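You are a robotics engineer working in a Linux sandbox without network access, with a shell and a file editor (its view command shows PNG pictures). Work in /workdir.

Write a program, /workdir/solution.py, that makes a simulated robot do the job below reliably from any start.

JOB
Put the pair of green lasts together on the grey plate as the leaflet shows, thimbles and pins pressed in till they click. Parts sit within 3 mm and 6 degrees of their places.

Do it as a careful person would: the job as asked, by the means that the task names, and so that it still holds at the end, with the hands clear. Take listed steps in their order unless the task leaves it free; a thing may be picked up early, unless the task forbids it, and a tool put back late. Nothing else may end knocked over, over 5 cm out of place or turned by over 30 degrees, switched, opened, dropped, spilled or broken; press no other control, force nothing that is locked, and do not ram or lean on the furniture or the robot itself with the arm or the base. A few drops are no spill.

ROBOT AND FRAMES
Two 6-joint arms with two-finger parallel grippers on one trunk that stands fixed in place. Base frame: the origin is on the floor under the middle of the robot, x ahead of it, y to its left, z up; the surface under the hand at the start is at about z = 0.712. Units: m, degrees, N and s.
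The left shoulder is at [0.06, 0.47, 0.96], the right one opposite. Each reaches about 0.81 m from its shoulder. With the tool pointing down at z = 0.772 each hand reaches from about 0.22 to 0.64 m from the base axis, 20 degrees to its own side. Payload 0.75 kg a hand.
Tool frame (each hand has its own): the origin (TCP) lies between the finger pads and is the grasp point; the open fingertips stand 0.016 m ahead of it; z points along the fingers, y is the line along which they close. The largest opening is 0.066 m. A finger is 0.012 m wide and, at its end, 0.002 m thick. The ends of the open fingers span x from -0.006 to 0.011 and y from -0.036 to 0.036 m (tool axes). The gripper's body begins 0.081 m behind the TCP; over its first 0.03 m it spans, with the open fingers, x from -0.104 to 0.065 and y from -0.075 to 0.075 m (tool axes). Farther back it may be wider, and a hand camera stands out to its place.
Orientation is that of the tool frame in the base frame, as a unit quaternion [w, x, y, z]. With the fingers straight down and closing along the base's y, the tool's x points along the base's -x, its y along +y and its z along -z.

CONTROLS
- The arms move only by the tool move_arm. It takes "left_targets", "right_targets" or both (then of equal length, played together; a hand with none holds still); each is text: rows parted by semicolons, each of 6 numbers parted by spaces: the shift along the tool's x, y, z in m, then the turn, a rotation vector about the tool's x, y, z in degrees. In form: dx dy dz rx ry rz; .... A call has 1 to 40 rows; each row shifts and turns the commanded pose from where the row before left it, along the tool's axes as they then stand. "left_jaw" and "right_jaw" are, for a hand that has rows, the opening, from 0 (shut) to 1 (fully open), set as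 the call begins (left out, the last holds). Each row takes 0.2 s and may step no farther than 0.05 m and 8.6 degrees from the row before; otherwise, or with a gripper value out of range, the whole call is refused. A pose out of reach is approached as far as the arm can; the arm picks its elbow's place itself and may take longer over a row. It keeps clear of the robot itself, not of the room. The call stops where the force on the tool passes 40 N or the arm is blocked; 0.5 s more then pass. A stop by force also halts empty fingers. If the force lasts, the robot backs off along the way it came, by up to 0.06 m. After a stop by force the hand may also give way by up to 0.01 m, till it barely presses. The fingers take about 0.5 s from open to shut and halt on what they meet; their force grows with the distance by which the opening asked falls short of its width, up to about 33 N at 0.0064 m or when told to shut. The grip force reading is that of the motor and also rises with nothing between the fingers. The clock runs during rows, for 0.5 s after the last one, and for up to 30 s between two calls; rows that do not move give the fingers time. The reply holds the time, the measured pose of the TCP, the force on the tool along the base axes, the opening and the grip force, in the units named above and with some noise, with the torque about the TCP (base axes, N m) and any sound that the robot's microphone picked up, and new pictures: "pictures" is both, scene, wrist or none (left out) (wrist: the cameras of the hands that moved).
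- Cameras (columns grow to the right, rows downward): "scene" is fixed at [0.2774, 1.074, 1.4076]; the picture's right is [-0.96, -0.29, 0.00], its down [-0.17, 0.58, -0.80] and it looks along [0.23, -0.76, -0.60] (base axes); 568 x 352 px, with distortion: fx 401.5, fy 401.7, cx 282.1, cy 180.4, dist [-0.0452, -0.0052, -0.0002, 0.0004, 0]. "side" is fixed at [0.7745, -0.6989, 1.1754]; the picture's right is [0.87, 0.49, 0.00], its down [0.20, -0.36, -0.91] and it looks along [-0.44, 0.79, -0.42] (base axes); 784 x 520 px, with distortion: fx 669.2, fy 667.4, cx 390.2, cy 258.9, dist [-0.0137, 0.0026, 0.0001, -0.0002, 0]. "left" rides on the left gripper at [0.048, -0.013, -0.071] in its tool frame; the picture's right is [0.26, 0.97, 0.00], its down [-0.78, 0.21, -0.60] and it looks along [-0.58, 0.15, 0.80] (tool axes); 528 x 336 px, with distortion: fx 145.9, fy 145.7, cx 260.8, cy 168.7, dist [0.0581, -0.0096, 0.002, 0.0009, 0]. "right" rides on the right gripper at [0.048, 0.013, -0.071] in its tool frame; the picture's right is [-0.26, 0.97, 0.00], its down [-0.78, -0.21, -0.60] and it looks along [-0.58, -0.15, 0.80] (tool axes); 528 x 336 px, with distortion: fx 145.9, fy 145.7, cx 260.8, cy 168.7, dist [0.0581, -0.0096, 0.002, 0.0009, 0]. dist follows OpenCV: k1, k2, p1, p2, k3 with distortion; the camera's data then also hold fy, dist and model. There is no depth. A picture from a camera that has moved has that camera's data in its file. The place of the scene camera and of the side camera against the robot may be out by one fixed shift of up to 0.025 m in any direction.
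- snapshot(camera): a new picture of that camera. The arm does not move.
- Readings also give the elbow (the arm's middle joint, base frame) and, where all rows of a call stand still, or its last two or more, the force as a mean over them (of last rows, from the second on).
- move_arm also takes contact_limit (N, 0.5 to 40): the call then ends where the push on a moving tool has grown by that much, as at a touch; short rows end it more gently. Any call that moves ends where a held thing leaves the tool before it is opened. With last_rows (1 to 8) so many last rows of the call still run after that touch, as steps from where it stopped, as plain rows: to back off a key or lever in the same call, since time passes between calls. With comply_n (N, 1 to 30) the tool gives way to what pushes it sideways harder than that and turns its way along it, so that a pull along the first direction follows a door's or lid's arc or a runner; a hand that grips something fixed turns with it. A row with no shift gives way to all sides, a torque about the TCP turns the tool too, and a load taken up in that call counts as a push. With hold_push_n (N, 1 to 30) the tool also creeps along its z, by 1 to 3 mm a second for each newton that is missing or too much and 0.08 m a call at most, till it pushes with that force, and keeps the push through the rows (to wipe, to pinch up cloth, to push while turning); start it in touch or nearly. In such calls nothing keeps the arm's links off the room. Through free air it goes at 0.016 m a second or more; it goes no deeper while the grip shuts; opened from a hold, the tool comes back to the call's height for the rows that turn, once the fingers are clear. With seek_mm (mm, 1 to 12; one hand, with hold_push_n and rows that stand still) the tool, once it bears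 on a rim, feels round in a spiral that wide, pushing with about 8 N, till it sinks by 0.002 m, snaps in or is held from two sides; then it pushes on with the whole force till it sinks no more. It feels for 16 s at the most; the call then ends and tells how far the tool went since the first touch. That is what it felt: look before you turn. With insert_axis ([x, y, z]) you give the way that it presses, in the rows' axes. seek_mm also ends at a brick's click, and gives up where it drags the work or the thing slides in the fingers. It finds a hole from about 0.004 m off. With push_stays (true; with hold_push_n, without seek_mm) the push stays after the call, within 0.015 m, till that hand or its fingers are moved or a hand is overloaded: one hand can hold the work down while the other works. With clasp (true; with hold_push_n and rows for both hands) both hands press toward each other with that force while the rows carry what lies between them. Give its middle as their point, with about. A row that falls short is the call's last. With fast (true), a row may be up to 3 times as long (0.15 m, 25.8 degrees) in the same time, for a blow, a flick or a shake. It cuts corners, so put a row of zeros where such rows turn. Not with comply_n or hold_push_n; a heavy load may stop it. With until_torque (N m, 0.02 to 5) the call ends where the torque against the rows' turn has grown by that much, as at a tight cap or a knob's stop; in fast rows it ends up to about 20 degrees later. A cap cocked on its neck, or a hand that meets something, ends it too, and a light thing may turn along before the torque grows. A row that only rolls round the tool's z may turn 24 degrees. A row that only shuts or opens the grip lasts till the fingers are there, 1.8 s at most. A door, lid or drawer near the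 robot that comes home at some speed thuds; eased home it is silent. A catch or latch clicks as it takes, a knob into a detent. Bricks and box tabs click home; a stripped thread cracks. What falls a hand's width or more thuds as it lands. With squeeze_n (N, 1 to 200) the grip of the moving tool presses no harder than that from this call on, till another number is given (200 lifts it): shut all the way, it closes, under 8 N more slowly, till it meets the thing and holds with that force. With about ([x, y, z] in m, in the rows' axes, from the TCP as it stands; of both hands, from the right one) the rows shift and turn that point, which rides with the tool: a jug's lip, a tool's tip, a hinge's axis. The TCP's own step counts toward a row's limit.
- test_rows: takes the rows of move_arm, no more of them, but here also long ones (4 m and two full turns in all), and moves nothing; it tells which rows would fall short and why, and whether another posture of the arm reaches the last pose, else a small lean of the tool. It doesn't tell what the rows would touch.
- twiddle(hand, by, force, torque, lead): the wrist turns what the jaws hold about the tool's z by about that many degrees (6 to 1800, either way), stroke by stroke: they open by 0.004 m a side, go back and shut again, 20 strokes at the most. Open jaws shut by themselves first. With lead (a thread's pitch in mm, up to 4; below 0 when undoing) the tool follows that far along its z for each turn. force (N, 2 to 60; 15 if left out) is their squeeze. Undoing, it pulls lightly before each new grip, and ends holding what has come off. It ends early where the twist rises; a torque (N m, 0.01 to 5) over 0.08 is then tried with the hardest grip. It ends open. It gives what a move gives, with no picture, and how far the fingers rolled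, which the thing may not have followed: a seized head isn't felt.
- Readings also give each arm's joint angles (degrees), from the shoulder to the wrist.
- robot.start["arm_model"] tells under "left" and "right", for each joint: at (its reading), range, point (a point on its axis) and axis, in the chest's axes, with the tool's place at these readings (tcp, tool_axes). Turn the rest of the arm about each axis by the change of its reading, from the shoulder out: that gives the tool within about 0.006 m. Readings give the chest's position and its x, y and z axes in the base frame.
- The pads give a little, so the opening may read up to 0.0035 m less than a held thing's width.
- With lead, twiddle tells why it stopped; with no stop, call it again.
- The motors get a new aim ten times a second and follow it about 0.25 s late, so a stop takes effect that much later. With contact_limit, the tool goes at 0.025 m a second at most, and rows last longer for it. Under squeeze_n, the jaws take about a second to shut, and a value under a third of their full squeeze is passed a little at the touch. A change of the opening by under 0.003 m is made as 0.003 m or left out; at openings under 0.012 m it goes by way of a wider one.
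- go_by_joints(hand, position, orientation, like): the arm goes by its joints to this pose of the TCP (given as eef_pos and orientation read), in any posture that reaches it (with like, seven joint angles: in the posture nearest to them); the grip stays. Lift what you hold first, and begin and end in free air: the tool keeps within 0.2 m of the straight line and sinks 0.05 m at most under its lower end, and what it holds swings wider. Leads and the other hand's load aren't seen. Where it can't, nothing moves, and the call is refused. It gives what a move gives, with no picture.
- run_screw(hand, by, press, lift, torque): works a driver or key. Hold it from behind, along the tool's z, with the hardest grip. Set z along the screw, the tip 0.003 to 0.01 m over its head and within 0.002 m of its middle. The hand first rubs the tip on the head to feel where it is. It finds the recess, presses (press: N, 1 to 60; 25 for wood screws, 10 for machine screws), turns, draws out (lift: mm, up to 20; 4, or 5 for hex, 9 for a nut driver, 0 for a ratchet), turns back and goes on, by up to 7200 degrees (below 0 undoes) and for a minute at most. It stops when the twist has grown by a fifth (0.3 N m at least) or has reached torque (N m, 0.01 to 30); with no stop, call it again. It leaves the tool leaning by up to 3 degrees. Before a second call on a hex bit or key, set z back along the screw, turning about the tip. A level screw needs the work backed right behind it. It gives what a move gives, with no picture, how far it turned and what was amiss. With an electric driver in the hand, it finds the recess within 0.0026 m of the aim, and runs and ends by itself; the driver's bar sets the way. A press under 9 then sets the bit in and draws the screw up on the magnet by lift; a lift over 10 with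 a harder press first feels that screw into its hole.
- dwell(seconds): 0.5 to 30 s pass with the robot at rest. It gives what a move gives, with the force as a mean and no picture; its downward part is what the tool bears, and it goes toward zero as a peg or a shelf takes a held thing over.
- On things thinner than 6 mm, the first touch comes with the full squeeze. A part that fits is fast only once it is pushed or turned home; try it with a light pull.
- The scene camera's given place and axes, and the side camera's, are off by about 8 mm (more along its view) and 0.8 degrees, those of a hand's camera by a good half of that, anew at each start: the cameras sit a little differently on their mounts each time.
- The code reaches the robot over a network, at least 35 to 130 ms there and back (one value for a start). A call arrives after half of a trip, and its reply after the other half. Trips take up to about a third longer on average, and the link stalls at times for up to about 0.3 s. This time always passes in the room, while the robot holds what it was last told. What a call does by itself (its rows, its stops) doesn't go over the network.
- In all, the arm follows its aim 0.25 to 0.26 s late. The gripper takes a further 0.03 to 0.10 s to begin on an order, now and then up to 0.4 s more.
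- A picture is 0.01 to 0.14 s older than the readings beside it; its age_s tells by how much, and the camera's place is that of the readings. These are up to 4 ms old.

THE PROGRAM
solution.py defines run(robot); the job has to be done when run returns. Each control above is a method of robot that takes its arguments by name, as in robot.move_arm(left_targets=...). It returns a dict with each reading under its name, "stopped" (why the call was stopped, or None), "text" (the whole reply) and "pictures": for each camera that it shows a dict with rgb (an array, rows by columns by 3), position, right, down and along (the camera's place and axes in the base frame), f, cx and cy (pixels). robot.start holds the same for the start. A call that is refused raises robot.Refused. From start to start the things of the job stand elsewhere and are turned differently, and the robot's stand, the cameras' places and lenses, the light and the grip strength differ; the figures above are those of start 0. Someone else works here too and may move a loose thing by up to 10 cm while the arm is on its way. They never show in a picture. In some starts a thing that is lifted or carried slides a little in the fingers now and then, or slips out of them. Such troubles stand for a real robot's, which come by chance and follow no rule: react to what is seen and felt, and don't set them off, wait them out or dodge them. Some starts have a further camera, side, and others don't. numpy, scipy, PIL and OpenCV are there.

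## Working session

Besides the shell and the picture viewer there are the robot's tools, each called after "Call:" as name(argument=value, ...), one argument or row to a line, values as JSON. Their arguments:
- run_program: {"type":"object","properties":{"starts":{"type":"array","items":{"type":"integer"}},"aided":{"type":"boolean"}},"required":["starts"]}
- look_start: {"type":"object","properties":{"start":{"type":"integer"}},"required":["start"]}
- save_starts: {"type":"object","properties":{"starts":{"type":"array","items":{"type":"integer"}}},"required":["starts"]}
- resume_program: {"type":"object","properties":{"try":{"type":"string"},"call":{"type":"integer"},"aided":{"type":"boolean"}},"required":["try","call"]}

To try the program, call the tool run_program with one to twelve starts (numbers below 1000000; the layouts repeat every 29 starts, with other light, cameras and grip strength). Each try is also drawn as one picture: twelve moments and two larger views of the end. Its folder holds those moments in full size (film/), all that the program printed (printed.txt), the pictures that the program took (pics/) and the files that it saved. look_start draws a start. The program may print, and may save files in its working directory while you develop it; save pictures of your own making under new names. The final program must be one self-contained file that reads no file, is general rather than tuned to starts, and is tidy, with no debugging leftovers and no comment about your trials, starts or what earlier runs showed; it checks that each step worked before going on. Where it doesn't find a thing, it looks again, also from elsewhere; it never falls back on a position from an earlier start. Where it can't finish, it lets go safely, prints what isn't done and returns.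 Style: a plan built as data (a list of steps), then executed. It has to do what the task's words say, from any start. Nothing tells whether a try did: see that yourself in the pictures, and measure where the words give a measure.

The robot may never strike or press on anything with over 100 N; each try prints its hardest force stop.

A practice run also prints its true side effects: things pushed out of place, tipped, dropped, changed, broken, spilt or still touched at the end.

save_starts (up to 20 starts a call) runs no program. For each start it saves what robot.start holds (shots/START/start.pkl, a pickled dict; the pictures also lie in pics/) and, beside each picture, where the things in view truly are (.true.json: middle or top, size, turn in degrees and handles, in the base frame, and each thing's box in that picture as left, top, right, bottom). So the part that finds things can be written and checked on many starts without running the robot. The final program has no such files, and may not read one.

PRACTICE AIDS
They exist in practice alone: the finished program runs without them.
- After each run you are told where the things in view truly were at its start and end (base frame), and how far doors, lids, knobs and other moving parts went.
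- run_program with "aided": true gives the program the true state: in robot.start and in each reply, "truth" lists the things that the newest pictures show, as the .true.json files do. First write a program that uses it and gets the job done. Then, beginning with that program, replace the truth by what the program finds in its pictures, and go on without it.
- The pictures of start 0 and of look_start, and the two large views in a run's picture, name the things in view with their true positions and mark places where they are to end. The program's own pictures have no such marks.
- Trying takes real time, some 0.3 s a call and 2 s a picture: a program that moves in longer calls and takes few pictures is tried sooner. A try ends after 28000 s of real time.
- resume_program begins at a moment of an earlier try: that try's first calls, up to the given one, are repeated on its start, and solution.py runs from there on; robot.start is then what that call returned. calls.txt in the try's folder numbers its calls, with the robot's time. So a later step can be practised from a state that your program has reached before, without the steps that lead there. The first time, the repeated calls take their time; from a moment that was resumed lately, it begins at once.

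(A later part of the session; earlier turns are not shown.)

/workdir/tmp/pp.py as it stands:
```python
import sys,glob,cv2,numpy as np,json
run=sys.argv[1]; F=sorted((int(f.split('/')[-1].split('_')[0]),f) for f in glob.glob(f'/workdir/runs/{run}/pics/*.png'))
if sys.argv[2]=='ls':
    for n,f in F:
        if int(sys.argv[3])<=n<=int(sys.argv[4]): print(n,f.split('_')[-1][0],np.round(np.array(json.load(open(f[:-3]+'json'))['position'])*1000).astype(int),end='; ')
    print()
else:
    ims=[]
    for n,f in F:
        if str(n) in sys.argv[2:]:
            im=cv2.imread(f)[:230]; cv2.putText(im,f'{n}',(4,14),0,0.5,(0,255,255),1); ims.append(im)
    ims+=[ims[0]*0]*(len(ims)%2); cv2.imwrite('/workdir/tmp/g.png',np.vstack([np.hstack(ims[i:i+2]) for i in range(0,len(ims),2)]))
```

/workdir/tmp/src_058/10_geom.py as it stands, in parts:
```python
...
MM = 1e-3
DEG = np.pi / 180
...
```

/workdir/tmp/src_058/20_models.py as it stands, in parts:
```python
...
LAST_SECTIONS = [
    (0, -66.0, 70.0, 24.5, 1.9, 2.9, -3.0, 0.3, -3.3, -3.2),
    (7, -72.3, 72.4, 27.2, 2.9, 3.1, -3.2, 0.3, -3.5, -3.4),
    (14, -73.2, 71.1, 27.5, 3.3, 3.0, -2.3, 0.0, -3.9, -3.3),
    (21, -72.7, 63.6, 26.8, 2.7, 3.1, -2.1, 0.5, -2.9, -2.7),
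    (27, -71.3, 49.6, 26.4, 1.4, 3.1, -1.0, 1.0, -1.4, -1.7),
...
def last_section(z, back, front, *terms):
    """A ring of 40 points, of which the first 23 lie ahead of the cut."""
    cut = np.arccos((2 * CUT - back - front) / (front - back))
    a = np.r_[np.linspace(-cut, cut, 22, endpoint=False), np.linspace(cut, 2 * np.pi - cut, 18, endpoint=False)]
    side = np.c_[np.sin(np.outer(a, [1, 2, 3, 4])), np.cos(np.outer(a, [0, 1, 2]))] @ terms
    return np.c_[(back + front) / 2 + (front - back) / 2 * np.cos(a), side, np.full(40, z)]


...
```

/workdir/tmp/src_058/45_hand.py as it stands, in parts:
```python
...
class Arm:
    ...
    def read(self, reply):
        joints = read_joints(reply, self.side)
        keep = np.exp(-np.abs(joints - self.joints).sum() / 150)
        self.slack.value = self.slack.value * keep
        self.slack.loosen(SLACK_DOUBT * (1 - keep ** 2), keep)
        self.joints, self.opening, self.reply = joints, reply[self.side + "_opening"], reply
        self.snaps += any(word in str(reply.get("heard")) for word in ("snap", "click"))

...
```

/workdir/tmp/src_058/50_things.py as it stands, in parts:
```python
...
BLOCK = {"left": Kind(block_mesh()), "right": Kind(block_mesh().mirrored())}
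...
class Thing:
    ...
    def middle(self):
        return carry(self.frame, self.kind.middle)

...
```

```bash
cd /workdir; python3 tmp/pp.py 059_start277 ls 600 860 | cut -c1-1500; N=$(ls runs/059_start277/pics | grep png | cut -d_ -f1 | sort -n | tail -6 | sed -n '1p;2p;5p;6p'); python3 tmp/pp.py 059_start277 $N; cp tmp/g.png tmp/g1.png; N=$(ls runs/059_start279/pics | grep png | cut -d_ -f1 | sort -n | tail -2); python3 tmp/pp.py 059_start279 $N; python3 -c "
import cv2,numpy as np
cv2.imwrite('/workdir/tmp/g.png',np.vstack([cv2.imread('/workdir/tmp/g1.png'),cv2.imread('/workdir/tmp/g.png')]))"
```

```text
604 l [324   3 841]; 614 l [324   3 831]; 620 l [338  22 901]; 622 l [399  29 914]; 623 l [399  29 914]; 625 l [353  18 896]; 628 l [406  26 908]; 630 l [335  -4 897]; 632 l [335  -6 867]; 637 l [349  16 903]; 639 l [404  26 916]; 641 l [326   0 886]; 644 l [327   7 856]; 649 l [348  16 903]; 652 l [404  24 916]; 655 l [420  -4 911]; 658 l [423  -1 882]; 660 l [423   0 857]; 673 l [357  18 904]; 675 l [411  28 918]; 679 l [423  -3 911]; 682 l [426   0 881]; 686 l [425   4 855]; 697 l [355  19 904]; 699 l [411  29 916]; 702 l [434   7 905]; 705 l [431   8 879]; 708 l [432  10 856]; 719 l [432  10 847]; 726 l [358  20 904]; 728 l [413  31 916]; 731 l [424   0 910]; 734 l [427   3 882]; 736 l [428   4 856]; 743 l [356  20 903]; 745 l [412  29 915]; 748 l [428   4 909]; 751 l [428   4 883]; 755 l [428   4 860]; 768 l [361  21 903]; 770 l [416  30 915]; 773 l [434   4 909]; 777 l [428   2 880]; 780 l [428  -1 860]; 790 l [361  17 905]; 792 l [418  27 916]; 795 l [430   1 910]; 798 l [430  -1 884]; 801 l [429   1 859]; 812 l [360  17 904]; 814 l [416  28 916]; 817 l [430   0 910]; 820 l [429   0 884]; 822 l [431  -1 860]; 
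```

View /workdir/tmp/g.png

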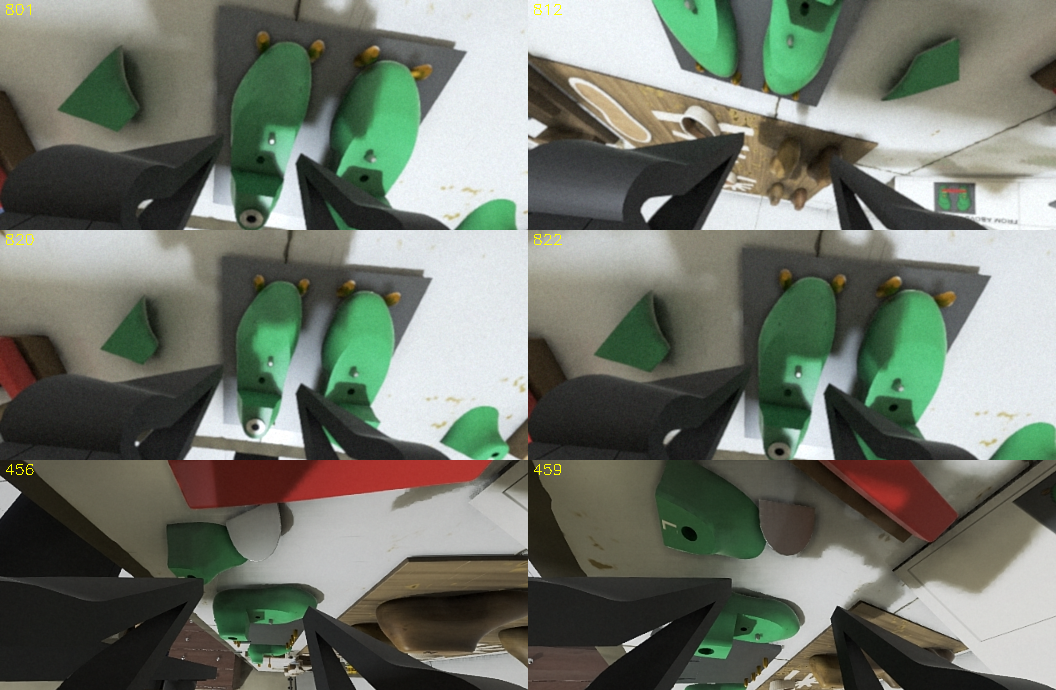

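```bash
cd /workdir; cat > tmp/rest.py <<'E'
exec(open('/workdir/dev/lib.py').read())
from scipy.spatial import ConvexHull, KDTree
k=BLOCK['left']; P=k.mesh.points/MM
rings=np.array([last_section(*s)[:23] for s in LAST_SECTIONS[5:]]); zs=np.linspace(32.5,63.2,60); m=0;c=0
for z in zs:
    r=np.array([[np.interp(z,rings[:,0,2],rings[:,i,j]) for j in (0,1)] for i in range(23)]); x,y=r.T; cr=x*np.roll(y,-1)-np.roll(x,-1)*y; A=cr.sum()/2
    c=c+np.r_[((x+np.roll(x,-1))*cr).sum()/6,((y+np.roll(y,-1))*cr).sum()/6,A*(z-32.5)]; m+=A
c/=m; print('com',c,'vol',m*30.7/60/1000,'middle',k.middle/MM)
n=40000; i=np.arange(n)+.5; z=1-2*i/n; a=np.pi*(1+5**.5)*i; Dn=np.c_[np.sqrt(1-z*z)*np.cos(a),np.sqrt(1-z*z)*np.sin(a),z]
h=((P-c)@Dn.T).max(0); nb=KDTree(Dn).query(Dn,40)[1]; nxt=nb[np.arange(n),h[nb].argmin(1)]
for _ in range(12): nxt=nxt[nxt]
for j,cnt in zip(*np.unique(nxt,return_counts=True)):
    d=Dn[j]; top=(P@d).max(); print('down',d,'share',round(cnt/n,3),'com h',round(h[j],1),'middle h',round(top-k.middle@d/MM,1),'origin h',round(top,1),'pitch',round(np.degrees(np.arcsin(d[0]))),'roll',round(np.degrees(np.arctan2(-d[1],-d[2]))))
print(np.round(rings[0,:,:2].T,0)); print(np.round(rings[-1,:,:2].T,0))
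for az in range(-100,101,10):
    t=np.linspace(0,70,281)*DEG; d=np.c_[np.cos(t)*np.cos(az*DEG),np.cos(t)*np.sin(az*DEG),np.sin(t)]; hh=((P-c)@d.T).max(0); print(f'{az}:{t[hh.argmin()]/DEG:.0f}/{hh.min():.1f}',end=' ')
E
python3 tmp/rest.py
```

```text
com [-3.11  1.09 11.4 ] vol 38.56715374219955 middle [ 7.18  1.69 15.35]
down [ 0.   -0.01  1.  ] share 0.069 com h 19.4 middle h 15.4 origin h 30.7 pitch 0 roll 180
down [0.66 0.1  0.74] share 0.038 com h 18.5 middle h 8.6 origin h 24.9 pitch 42 roll -172
down [ 0.64 -0.24  0.73] share 0.018 com h 18.5 middle h 9.2 origin h 24.6 pitch 40 roll 162
down [0.65 0.2  0.73] share 0.01 com h 18.4 middle h 8.7 origin h 24.9 pitch 41 roll -165
down [ 0.58 -0.4   0.71] share 0.018 com h 18.5 middle h 10.0 origin h 24.3 pitch 36 roll 151
down [0.6  0.38 0.7 ] share 0.021 com h 18.3 middle h 9.1 origin h 24.9 pitch 37 roll -151
down [ 0.53 -0.51  0.68] share 0.007 com h 18.5 middle h 10.6 origin h 24.0 pitch 32 roll 143
down [0.53 0.54 0.66] share 0.021 com h 18.2 middle h 9.8 origin h 24.6 pitch 32 roll -141
down [ 0.47 -0.61  0.64] share 0.006 com h 18.4 middle h 11.3 origin h 23.5 pitch 28 roll 137
down [0.48 0.61 0.63] share 0.012 com h 18.1 middle h 10.4 origin h 24.5 pitch 29 roll -136
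down [ 0.17 -0.88  0.45] share 0.058 com h 17.6 middle h 14.6 origin h 21.2 pitch 10 roll 117
down [0.15 0.88 0.44] share 0.164 com h 17.5 middle h 13.6 origin h 23.1 pitch 9 roll -117
down [ 0.11 -0.91  0.41] share 0.117 com h 17.5 middle h 15.3 origin h 20.8 pitch 6 roll 114
down [-1.   -0.    0.01] share 0.131 com h 19.8 middle h 30.1 origin h 23.0 pitch -89 roll 179
down [-0.01 -0.   -1.  ] share 0.309 com h 11.6 middle h 15.6 origin h 0.2 pitch 0 roll 0
[[-23. -15.  -6.   2.   9.  16.  22.  27.  32.  35.  36.  37.  36.  35.  32.  27.  22.  16.   9.   2.  -6. -15. -23.]
 [-21. -21. -22. -22. -22. -21. -20. -18. -14. -10.  -5.   0.   5.  10.  15.  19.  21.  23.  24.  25.  25.  25.  25.]]
[[-23. -19. -15. -12.  -9.  -6.  -3.  -1.   1.   2.   3.   3.   3.   2.   1.  -1.  -3.  -6.  -9. -12. -15. -19. -23.]
 [-11. -11. -11. -11. -10.  -9.  -8.  -7.  -5.  -3.  -1.   1.   3.   5.   7.   9.  10.  11.  12.  13.  13.  13.  13.]]
-100:21/21.3 -90:21/18.3 -80:26/17.6 -70:32/17.9 -60:37/18.2 -50:41/18.4 -40:44/18.5 -30:46/18.5 -20:47/18.5 -10:48/18.5 0:48/18.5 10:48/18.5 20:46/18.4 30:45/18.4 40:43/18.3 50:40/18.1 60:36/17.9 70:32/17.7 80:26/17.5 90:21/18.3 100:21/21.3 
```

```bash
cd /workdir && wc -l src/*.py solution.py && cat src/50_things.py src/70_plan.py
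```

```text
    10 src/00_head.py
   167 src/10_geom.py
    84 src/20_models.py
   259 src/30_vision.py
    60 src/35_belief.py
    97 src/40_arm.py
   246 src/45_hand.py
   189 src/50_things.py
   211 src/60_bench.py
   243 src/65_survey.py
   235 src/70_plan.py
   392 src/80_work.py
    49 src/90_run.py
  2224 solution.py
  4466 total


# ---------------------------------------------------------------- the things of the job

DOWN = about("y", 180)


def at(x=0.0, y=0.0, z=0.0, yaw=0.0):
    """A level pose given in mm."""
    return flat(x * MM, y * MM, yaw, z * MM)


def lying(height, pitch, roll=0):
    return pose((0, 0, height * MM), about("y", pitch) @ about("x", roll))


def centred(frame):
    """A pose as it stands over the bench, brought to the origin."""
    return shifted(frame, -np.r_[frame[:2, 3], TABLE])


class Kind:
    """A shape, with the pose in which it `lies` on the bench, `stands` in its rack, or `topples` to in a fall.

    It looks the same in so many `turns` about its z, and nearly so in so many `flips` about the vertical.
    """

    def __init__(self, mesh, lies=at(), stands=None, topples=(), turns=1, flips=2, grey=False):
        self.mesh, self.lies, self.stands, self.topples, self.flips, self.grey = mesh, lies, stands, topples, flips, grey
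        self.middle = (mesh.points.min(0) + mesh.points.max(0)) / 2
        self.radius = np.linalg.norm(mesh.points - self.middle, axis=1).max()
        self.spins = [at(yaw=360 * k / turns) for k in range(turns)]

    def aligned(self, frame, like):
        """A pose turned about its z toward another, as far as that makes no difference."""
        yaw, pitch = heading((inverse(frame) @ like)[:3, 0]), 360 / len(self.spins)
        return frame @ at(yaw=yaw if len(self.spins) > 2 else round(yaw / pitch) * pitch)

    def levelled(self, frame):
        """The exact pose of resting on the bench or in its rack, if the given one is close to that."""
        rests = [flat(*frame[:2, 3], heading(frame[:, 0 if rest[2, 2] > 0.5 else 2])) @ rest
                 for rest in (self.lies, self.stands) if rest is not None]
        return next((rest for rest in rests if abs(rest - frame)[2, 3] < 5 * MM and angle(rest[:3, 2], frame[:3, 2]) < 8), frame)

    def righting(self, frame):
        """The tilt at which a thing is set down: what lay upside down is turned only so far that it falls the right way."""
        if frame[2, 2] > -0.6:
            return np.eye(4)
        tilt = turn(unit(np.cross(frame[2, :3], UP)) * 66 * DEG)
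        hinge = self.mesh.points[(self.mesh.points @ tilt[2]).argmin()]
        return pose(hinge - tilt @ hinge + UP * 2 * MM, tilt)

    def lookalikes(self, frame):
        """The poses of a resting thing that are easily taken for the given one."""
        middle = pose(carry(frame, self.middle))
        return [middle @ at(yaw=360 * k / self.flips) @ inverse(middle) @ frame for k in range(self.flips)]


PLATE = Kind(plate_mesh(border=False))
HEEL = Kind(heel_mesh(), topples=[lying(11.3, 37, 180), lying(11.5, -37, 180)], flips=4, grey=True)
BODY = {"left": Kind(body_mesh(), topples=[lying(31.5, -3, -100), lying(27, -4, 96)]),
        "right": Kind(body_mesh().mirrored(), topples=[lying(31.5, -3, 100), lying(27, -4, -96)])}
BLOCK = {"left": Kind(block_mesh()), "right": Kind(block_mesh().mirrored())}
GREEN = (*BODY.values(), *BLOCK.values())
THIMBLE = Kind(thimble_mesh(), lying(6.7, 85.3), turns=36, grey=True)
PIN = Kind(pin_mesh(), lying(6.1, 85), at(z=47.5), turns=24, flips=1)
TIE = Kind(tie_mesh(), None, at(z=26), turns=2, flips=1)
RACK = Kind(rack_mesh(), turns=2, flips=1)
REST = Kind(box(55, 13, 22, "brass").plain(), turns=2, flips=1)


class Thing:
    """A thing on the bench or in a hand; while held, its pose counts in the tool's frame."""

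    def __init__(self, belief, name, kind):
        self.name, self.kind = name, kind
        self.pose = Estimate(belief, np.eye(4), spread(1, 1))
        self.known = self.checked = self.measured = self.seated = self.fallen = False
        self.holder, self.origin, self.nudge = None, None, np.zeros(2)

    @property
    def frame(self):
        return self.holder.tool @ self.pose.value if self.holder else self.pose.value

    @property
    def middle(self):
        return carry(self.frame, self.kind.middle)

    @property
    def points(self):
        return carry(self.frame, self.kind.mesh.points)

    @property
    def stands(self):
        """Whether it is upright with its pegs in holes."""
        return self.kind.stands is not None and self.frame[2, 2] > 0.9

    @property
    def leeway(self):
        """How far it may be from a guessed resting pose."""
        return loose_doubt(3, 10) + spread([5, 5, 2.5], 5) * self.fallen

    @property
    def rests(self):
        """The poses in which it may lie. What has fallen may have toppled, and may be on the plate."""
        poses = [at(z=height) @ rest for height in (0, PLATE_TOP) for rest in (self.kind.lies, *self.kind.topples) if rest is not None]
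        return poses if self.fallen else poses[:1]

    def put(self, frame, doubt):
        self.pose.reset(frame, doubt)
        self.known, self.holder = True, None

    def attach(self, arm):
        back = np.kron(np.eye(2), arm.tool[:3, :3].T)
        terms = [(self.pose, back)] + [(estimate, -back @ effect) for estimate, effect in arm.effects(self.frame[:3, 3])]
        self.pose.recast(inverse(arm.tool) @ self.frame, terms)
        self.holder, arm.held, self.seated, self.fallen = arm, self, False, False

    def detach(self):
        arm = self.holder
        self.pose.recast(self.frame, [(self.pose, np.kron(np.eye(2), arm.tool[:3, :3]))] + arm.effects(self.frame[:3, 3]))
        self.holder = arm.held = None


def loose_doubt(mm, degrees):
    """The doubt of a thing that may have slid and turned on what it stands on."""
    return spread([mm, mm, 0.1], [0.1, 0.1, degrees])


# ---------------------------------------------------------------- free space

# The robot's stand is a slab that overhangs the bench.
SLAB_FRONT, SLAB_BOTTOM, SLAB_TOP = 0.18, 0.79, 0.836
CLUTTER_HEIGHT, STRAY = 0.07, 0.1


def overhung(points, bottom=0.0, margin=0.014):
    """How far those of some points that are above `bottom` reach under the slab, or into it."""
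    beside = (points[:, 2] > bottom) & (points[:, 2] < SLAB_TOP + 5 * MM)
    return max(SLAB_FRONT + margin - points[beside, 0].min(initial=1), 0)


class Terrain:
    """The heights of everything on the bench, widened by various margins.

    The slab, and the clutter that is feared beyond the things that were seen, count in the two widest maps only.
    A further map holds all the places to which loose things may have strayed unseen.
    """

    LOW, CELL, SHAPE = np.array([0.0, -0.9]), 2 * MM, (450, 900)

    def __init__(self, things, cleared, floor, unseen):
        heights = np.full(self.SHAPE, floor, np.float32)
        self.strays = np.full(self.SHAPE, TABLE + unseen, np.float32)
        for thing in things:
            faces = thing.points[thing.kind.mesh.faces[thing.kind.mesh.solid]]
            tops, layer = faces[..., 2].max(1), np.zeros_like(heights)
            for k in np.argsort(tops):
                cv2.fillConvexPoly(layer, self.cells(faces[k])[:, ::-1].copy(), float(tops[k]))
            heights = np.maximum(heights, layer)
            if thing.kind is not PLATE and not thing.seated:
                cv2.circle(layer, self.cells(thing.middle)[::-1].tolist(), int((STRAY + thing.kind.radius) / self.CELL), tops.max(), -1)
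                self.strays = np.maximum(self.strays, layer)
        clutter = TABLE + np.clip(1.5 * (self.outside(np.r_[cleared, cleared * [0, 1, 1]]) - 0.025), 0, CLUTTER_HEIGHT)
        feared = np.maximum(heights, clutter)
        feared[:int(SLAB_FRONT / self.CELL) + 1] = SLAB_TOP
        self.near, self.close, self.wide, self.far = (cv2.dilate(layer, cv2.getStructuringElement(cv2.MORPH_ELLIPSE, (n, n)))
                                                      for layer, n in ((heights, 3), (heights, 5), (feared, 11), (feared, 25)))

    def outside(self, points):
        """How far each cell lies outside the hull of some points."""
        cells = np.ones(self.SHAPE, np.uint8)
        if len(points):
            cv2.fillConvexPoly(cells, cv2.convexHull(self.cells(points)[:, ::-1].copy()), 0)
        return np.minimum(cv2.distanceTransform(cells, cv2.DIST_L2, 3), 500) * self.CELL

    def cells(self, points):
        return np.clip(((points[..., :2] - self.LOW) / self.CELL).round(), 0, np.array(self.SHAPE) - 1).astype(np.int32)

    def height(self, points):
        return self.near[tuple(self.cells(points).T)]

    def gaps(self, points, heights):
        """How far each point is above one of the height maps."""
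        return points[:, 2] - heights[tuple(self.cells(points).T)]

    def climb(self, points):
        """How far a set of points has to rise to travel safely."""
        return max(0.022 - self.gaps(points, self.far).min(), 0.015 - self.gaps(points, self.strays).min(), 0)


# ---------------------------------------------------------------- seats and grasps

class Seat:
    """Where a part belongs, and how it goes in; all heights count from its final place, in mm.

    It first meets its seat with the point `tip` at the height `entry`, is pushed in with up to `force`, and is
    let go at the height `release`. Till it is near its entry it keeps `aside` of its place. It counts as fitted
    within `limits` at its point `datum`: sideways and upward in mm, tilted and turned in degrees.
    A part that is let go at a `tilt` falls flat by itself.
    """

    def __init__(self, bases, local, limits=None, tip=(0, 0, 0), entry=0.0, release=0.0, force=5.0, aside=(0, 0, 0), datum=(0, 0, 0),
                 tilt=np.eye(4)):
        self.bases, self.local, self.limits, self.force, self.tilt = bases, local @ tilt, limits, force, tilt
        self.entry, self.release = entry * MM, release * MM
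        self.tip, self.aside, self.datum = np.array([tip, aside, datum]) * MM

    def frame(self, bench):
        frames = [bench.things[name].frame for name in self.bases] or [np.eye(4)]
        if len(frames) == 2:
            left, right = (frame[:3, 3] for frame in frames)
            frames = [pose((left + right) / 2, about("z", heading(left - right)))]
        return frames[0] @ self.local

    def error(self, bench, thing, point=np.zeros(3)):
        """The step from a point of a thing to the nearest of the poses in which it sits."""
        return step_to(thing.frame @ pose(point), thing.kind.aligned(self.frame(bench), thing.frame) @ pose(point))


SEATS = {"tie": Seat(["left thimble", "right thimble"], at(z=16), (3, 3, 3, 5), (0, 0, -22), entry=22, force=10)}
for hand, sense in SIGN.items():
    SEATS.update({
        f"{hand} heel plate": Seat(["plate"], at(-50.4, 43.3 * sense, POCKET_FLOOR), (4, 4, 12, 10), entry=2.7),
        f"{hand} body": Seat(["plate"], at(0, 42 * sense, PLATE_TOP), (2.6, 2.5, 2.4, 4), (-25, 0, 0), entry=11, force=10),
        f"{hand} thimble": Seat([f"{hand} body"], at(BORE[0], BORE[1] * sense, CROWN - 13), (3.5, 27, 12, 180), (0, 0, -16),
                                entry=29, release=20.5),
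        f"{hand} block": Seat([f"{hand} body"], at(0.2, 0, STEP), (2.8, 3, 8, 7), (DOWEL[0], DOWEL[1] * sense, 0),
                              entry=8.5, force=6, aside=(4, 0, 0), datum=(PIN_HOLE[0], PIN_HOLE[1] * sense, CROWN - STEP)),
        f"{hand} pin": Seat([f"{hand} block"], at(PIN_HOLE[0], PIN_HOLE[1] * sense, CROWN - STEP), (3.5, 38, 12, 180), (0, 0, -44),
                            entry=44, release=27, force=4.5)})
FLUSH = (2.2, 0.45, 3.6, 4.5)


class Grasp:
    """A way to hold a part: where the fingertips are on it, how wide it is there, and how the tool stands, in mm and degrees.

    With a positive pitch the camera rises. The part may turn by `play` out of the plane of the jaws.
    For a `low` grasp the fingertips go down till they touch what the part stands on.
    """

    def __init__(self, point, width, yaw, pitch, roll=0, cost=0.0, play=0.7, depth=0.0, spare=14, low=False, squeeze=200):
        rotation = about("z", yaw) @ DOWN @ about("y", pitch) @ about("x", roll)
        self.pad = FINGERTIP - UP * depth * MM
        self.tool = pose(np.array(point) * MM - rotation @ self.pad, rotation)
        self.width, self.cost, self.play, self.low, self.squeeze = width * MM, cost, play, low, squeeze
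        self.opening = min(self.width + spare * MM, WIDEST)
        self.hand = hand_points(self.opening)

    def require_sight(self, seen, complaint):
        """A grasp from which its part is not seen grows dearer, so that the next attempt looks from another angle."""
        self.cost += 0.8 * (not seen)
        require(seen, complaint)


def grasps(point, width, pitches, rolls=(0,), yaws=(0, 180), **more):
    """Grasps from both ends at all the leans given, the upright ones preferred."""
    return [Grasp(point, width, yaw, pitch, roll, abs(pitch) / 25 + abs(roll) / 6, **more)
            for yaw in yaws for pitch in pitches for roll in rolls]


def slanting_grasps(point, width):
    """Grasps of a lying round part; the cheap ones still serve when it stands."""
    costs = {55: 0, 62: 0.4, 47: 0.4, 70: 1.2, -55: 1.5, -65: 2} | dict.fromkeys((80, 90, 105, 120, 135, -80, -100, -120), 3)
    return [Grasp(point, width, 0, pitch, cost=cost + (depth < 2) * 1.5, depth=depth, spare=11)
            for depth in (2.2, 0.8) for pitch, cost in costs.items()]


def corner(yaw, pitch):
    """Where a leaning fingertip is lowest, in mm from its middle."""
    edge = (about("z", yaw) @ DOWN @ about("y", pitch))[:, 0]
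    return -4.85 * np.sign(edge[2]) * edge * np.r_[[min(abs(pitch) / 25, 1)] * 2, 1]


def block_grasps(sense):
    """A block is slippery and narrows upward, so the lower corners of the fingertips take it gently at its very foot."""
    return [Grasp([-16, 1.2 * sense, 0.8 + abs(roll) / 2] - corner(yaw, pitch), 45, yaw, pitch, roll, abs(pitch) / 20 + abs(roll) / 2,
                  play=4, spare=12, low=True, squeeze=13)
            for yaw, pitch, roll in itertools.product((0, 180), range(-40, 41, 5), (0, 3, -3))]


def crown_grasps(sense):
    """Grasps by which a body can be lifted out of a tight place, or set up again if it lies on its side."""
    return [Grasp((-43.5, 1.3 * sense, 52), 42, yaw, pitch, cost=7 + abs(pitch) / 50, play=4, depth=5, spare=16, squeeze=20)
            for yaw, pitch in itertools.product((90, 270), (0, 20, -20, 42, -42, 50, -50, 60, -60, -68, -75))]


def waist_grasps(sense):
    """Grasps of a body by its sole and its step, by which it can be moved while it lies on its side."""
    return [Grasp((-6, 1.3 * sense, STEP / 2), STEP, yaw, 0, roll, abs(yaw) % 180 / 25 + 7 / spare, play=3, depth=2, spare=spare)
            for yaw, roll, spare in itertools.product((0, 9, -9, 180), (90, -90), (14, 7))]


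def edge_grasps():
    """Grasps of a heel plate by its edges, from either end, by which it can be turned over."""
    return [Grasp((x, 0, -0.8), 40.6, 90 + 90 * end * np.sign(pitch), pitch, cost=12 / spare, play=4, spare=spare)
            for (end, x), pitch, spare in itertools.product(((1, 11), (-1, 0)), (96, 102, 107, -100, -106, -112, -118), (12, 7))]


def block_hooks(sense):
    """The corner of the shut fingertips in a block's pin hole, by which it can be drawn out of a tight place."""
    return [Grasp([PIN_HOLE[0], PIN_HOLE[1] * sense, CROWN - STEP - 1.5] - corner(yaw, pitch), 0, yaw, pitch, cost=40 / spare, spare=spare, low=True)
            for yaw, pitch, spare in itertools.product(range(0, 360, 15), (28, -28, 40, -40), (55, 25))]


LEANS = (0, 10, -10, 20, -20, 30, -30)
GRASPS = {
    HEEL: grasps((-0.15, 0, 5.2), 25.1, LEANS, play=4)
    + [Grasp((-0.15, y, 5.2 + abs(pitch) / 25), 4.6, yaw, pitch, cost=0.8 + abs(pitch) / 25, play=8)
       for y in (-10.2, 10.2) for yaw in range(0, 360, 45) for pitch in (0, 15, -15, 30, -30, -42)] + edge_grasps(),
    THIMBLE: slanting_grasps((0, 0, 0), 11.3)
    + [Grasp((0, 0, 0), 32, 0, 0, roll, cost=2, play=4, depth=2.5, spare=12) for roll in (94.7, -94.7, 85.3, -85.3)],
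    PIN: [Grasp((0, 0, 7), 12.3, 0, pitch, cost=abs(pitch + 20) / 25 + (pitch > 0) - 2, depth=3.5)
          for pitch in (0, -10, -20, -30, -40, -48, -55, 20, 35, 50)] + slanting_grasps((0, 0, 6), 12.3),
    TIE: grasps((0, 0, 7), 15.5, LEANS + (40, -40), (0, 6, -6), depth=3.5)}
for hand, sense in SIGN.items():
    GRASPS[BODY[hand]] = grasps((-10, 1.5 * sense, 15), 52, LEANS, (0, 6, -6, 12, -12), play=3, depth=2) + crown_grasps(sense)
    GRASPS[BLOCK[hand]] = block_grasps(sense)
# Ways to get a part to where one of its grasps can be used.
MAKESHIFTS = {BLOCK[hand]: block_hooks(sense) for hand, sense in SIGN.items()}
MAKESHIFTS |= {BODY[hand]: waist_grasps(sense) for hand, sense in SIGN.items()}
MAKESHIFTS[HEEL] = [Grasp((7, 0, 1.1), 40.6, yaw, pitch, cost=12 / spare, play=4, depth=2.5, spare=spare)
                    for yaw, pitch, spare in itertools.product((0, 180), range(120, 241, 10), (12, 6))]
PRESSES = {kind: [Grasp((0, 0, top), 0, 0, pitch, cost=abs(pitch) / 10, spare=opening) for pitch in LEANS]
           for kind, top, opening in ((THIMBLE, 16, 7), (PIN, 15, 0))}
TUCKS = [grasps((0, 0, PLATE_TOP - POCKET_FLOOR + 0.5), 25, LEANS, yaws=(90, 270), spare=19),
         grasps((9.5, 0, PLATE_TOP - POCKET_FLOOR + 0.5), 33, LEANS, spare=19)]
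BLOCKED = 100


def strain(side, tool, hand, terrain, rise):
    """How awkward a pose is for an arm: endless if it is out of reach, and over BLOCKED if the hand would touch something."""
    joints = joints_for(side, tool, 4)
    if joints is None or joints_for(side, shifted(tool, UP * rise), 0) is None:
        return np.inf
    points, tips = carry(tool, hand), hand[:, 2] > -0.005
    if overhung(points, SLAB_BOTTOM - 0.035, 5 * MM):
        return np.inf
    if overhung(points):
        points, tips = np.r_[points, points + AHEAD * overhung(points) + UP * 0.015], np.r_[tips, tips]
    clashes = (terrain.gaps(points[tips], terrain.near) < 0.5 * MM).sum() + (terrain.gaps(points[~tips], terrain.close) < 1.5 * MM).sum()
    if clashes:
        return BLOCKED + clashes
    crowding = np.interp(terrain.gaps(points[~tips], terrain.wide).min(), [-0.04, -0.005, 0.012], [5, 1.5, 0])
    limits = np.array([(50 - joints[2]) / 12, (34 - joints[4]) / 12, (abs(joints[5]) - 150) / 20])
    return crowding + np.maximum(limits, 0).sum() + abs(joints[5]) / 600 + abs(joints[2] - 90) / 120


def stance(side, kind, frame, held, hand, terrain, rise=0.05):
    """The least strain in holding a thing at a pose, and the tool's pose that gives it."""
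    tools = [frame @ spin @ held for spin in kind.spins]
    return min(((strain(side, tool, hand, terrain, rise), tool) for tool in tools), key=lambda pair: pair[0])


def ways(kind, frame, terrain, choices, rise=0.05):
    """The strain of each choice of arm and grasp that can hold a thing at a pose."""
    strains = {(side, grasp): stance(side, kind, frame, grasp.tool, grasp.hand, terrain, rise)[0] for side, grasp in choices}
    return {choice: value for choice, value in strains.items() if value < BLOCKED}


def cheapest(starts, ends):
    both = [(starts[choice] + ends[choice] + choice[1].cost, choice) for choice in starts if choice in ends]
    return min(both, key=lambda pair: pair[0], default=(np.inf, None))


def free_spots(bench, kind, rest, terrain, near):
    """Poses at which a thing can be set down between the other things, as far forward as any of them has lain; the nearest first."""
    outside = terrain.outside(np.r_[bench.cleared, np.minimum(bench.cleared, [bench.cleared[:, 0].min(), 9, 9])])
    places = itertools.product(*(np.arange(low, high, 0.025) for low, high in zip(*stretch(bench))))
    for place, yaw in itertools.product(sorted(places, key=lambda place: np.linalg.norm(place - near)), range(0, 360, 30)):
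        frame = flat(*place, yaw, TABLE - carry(rest, kind.mesh.points)[:, 2].min()) @ rest
        cells = tuple(terrain.cells(carry(frame, kind.mesh.points[::2])).T)
        if outside[cells].max() == 0 and terrain.wide[cells].max() < TABLE + MM:
            yield frame


def slides(thing, terrain):
    """Poses to which a thing can be drawn straight over the bench."""
    for length, toward in itertools.product((0.035, 0.06, 0.085), range(0, 360, 30)):
        path = [shifted(thing.frame, about("z", toward) @ AHEAD * part) for part in np.linspace(0, length, 6)]
        clashes = [(terrain.gaps(carry(frame, thing.kind.mesh.points), terrain.close) < -3 * MM).sum() for frame in path]
        if max(clashes) == clashes[0] and clashes[-1] == 0:
            yield path[-1]


def by_way_of(kind, terrain, starts, spots, tilt, ends, best):
    """The cost, choice and seat of a move to a spot from which a thing can be taken anew, if that beats the best so far."""
    for count, spot in enumerate(spots if starts else []):
        there, first = cheapest(starts, ways(kind, spot @ tilt, terrain, starts))
        onward = cheapest(ways(kind, spot, terrain, ends), ends)[0] if first else np.inf
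        if 2 + there / 2 + onward < best[0]:
            best = 2 + there / 2 + onward, first, Seat([], spot, tilt=tilt)
        if best[0] < 3.5 + count / 60:
            break
    return best


def choose(bench, thing, seat):
    """The arm, grasp and seat for a thing's next move: its own seat, or a spot on the way."""
    kind, terrain, goal = thing.kind, bench.terrain(without=thing), seat.frame(bench)
    choices, halfway = list(itertools.product(SIGN, GRASPS[kind])), (thing.frame[:2, 3] + 2 * goal[:2, 3]) / 3 - [0.05, 0]
    starts = ways(kind, thing.frame, terrain, choices)
    ends = ways(kind, shifted(goal, UP * seat.release), terrain, choices, seat.entry - seat.release + 0.02)
    best = *cheapest(starts, ends), seat
    if best[0] > 4 and kind.lies is not None:
        spots = free_spots(bench, kind, kind.lies, terrain, halfway)
        best = by_way_of(kind, terrain, starts, spots, kind.righting(thing.frame), ends, best)
    if best[1] is None:
        starts = ways(kind, thing.frame, terrain, itertools.product(SIGN, MAKESHIFTS.get(kind, [])))
        spots = slides(thing, terrain) if kind in BLOCK.values() else free_spots(bench, kind, centred(thing.frame), terrain, halfway)
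        best = by_way_of(kind, terrain, starts, spots, np.eye(4), {choice: ends.get(choice, 4) for choice in choices}, best)
    require(best[1], f"there is no way to move the {thing.name}")
    thing.cost = best[0]
    _, (side, grasp), seat = best
    return bench.arms[side], grasp, seat


def choose_touch(bench, thing, frame, touches):
    """The arm, the way and the tool's pose for touching a thing at a pose."""
    terrain = bench.terrain(without=thing)
    strains = ways(thing.kind, frame, terrain, itertools.product(SIGN, touches), 0.04)
    require(strains, f"no hand can get at the {thing.name}")
    side, touch = min(strains, key=lambda choice: strains[choice] + 2 * choice[1].cost)
    return bench.arms[side], touch, stance(side, thing.kind, frame, touch.tool, touch.hand, terrain, 0.04)[1]
```

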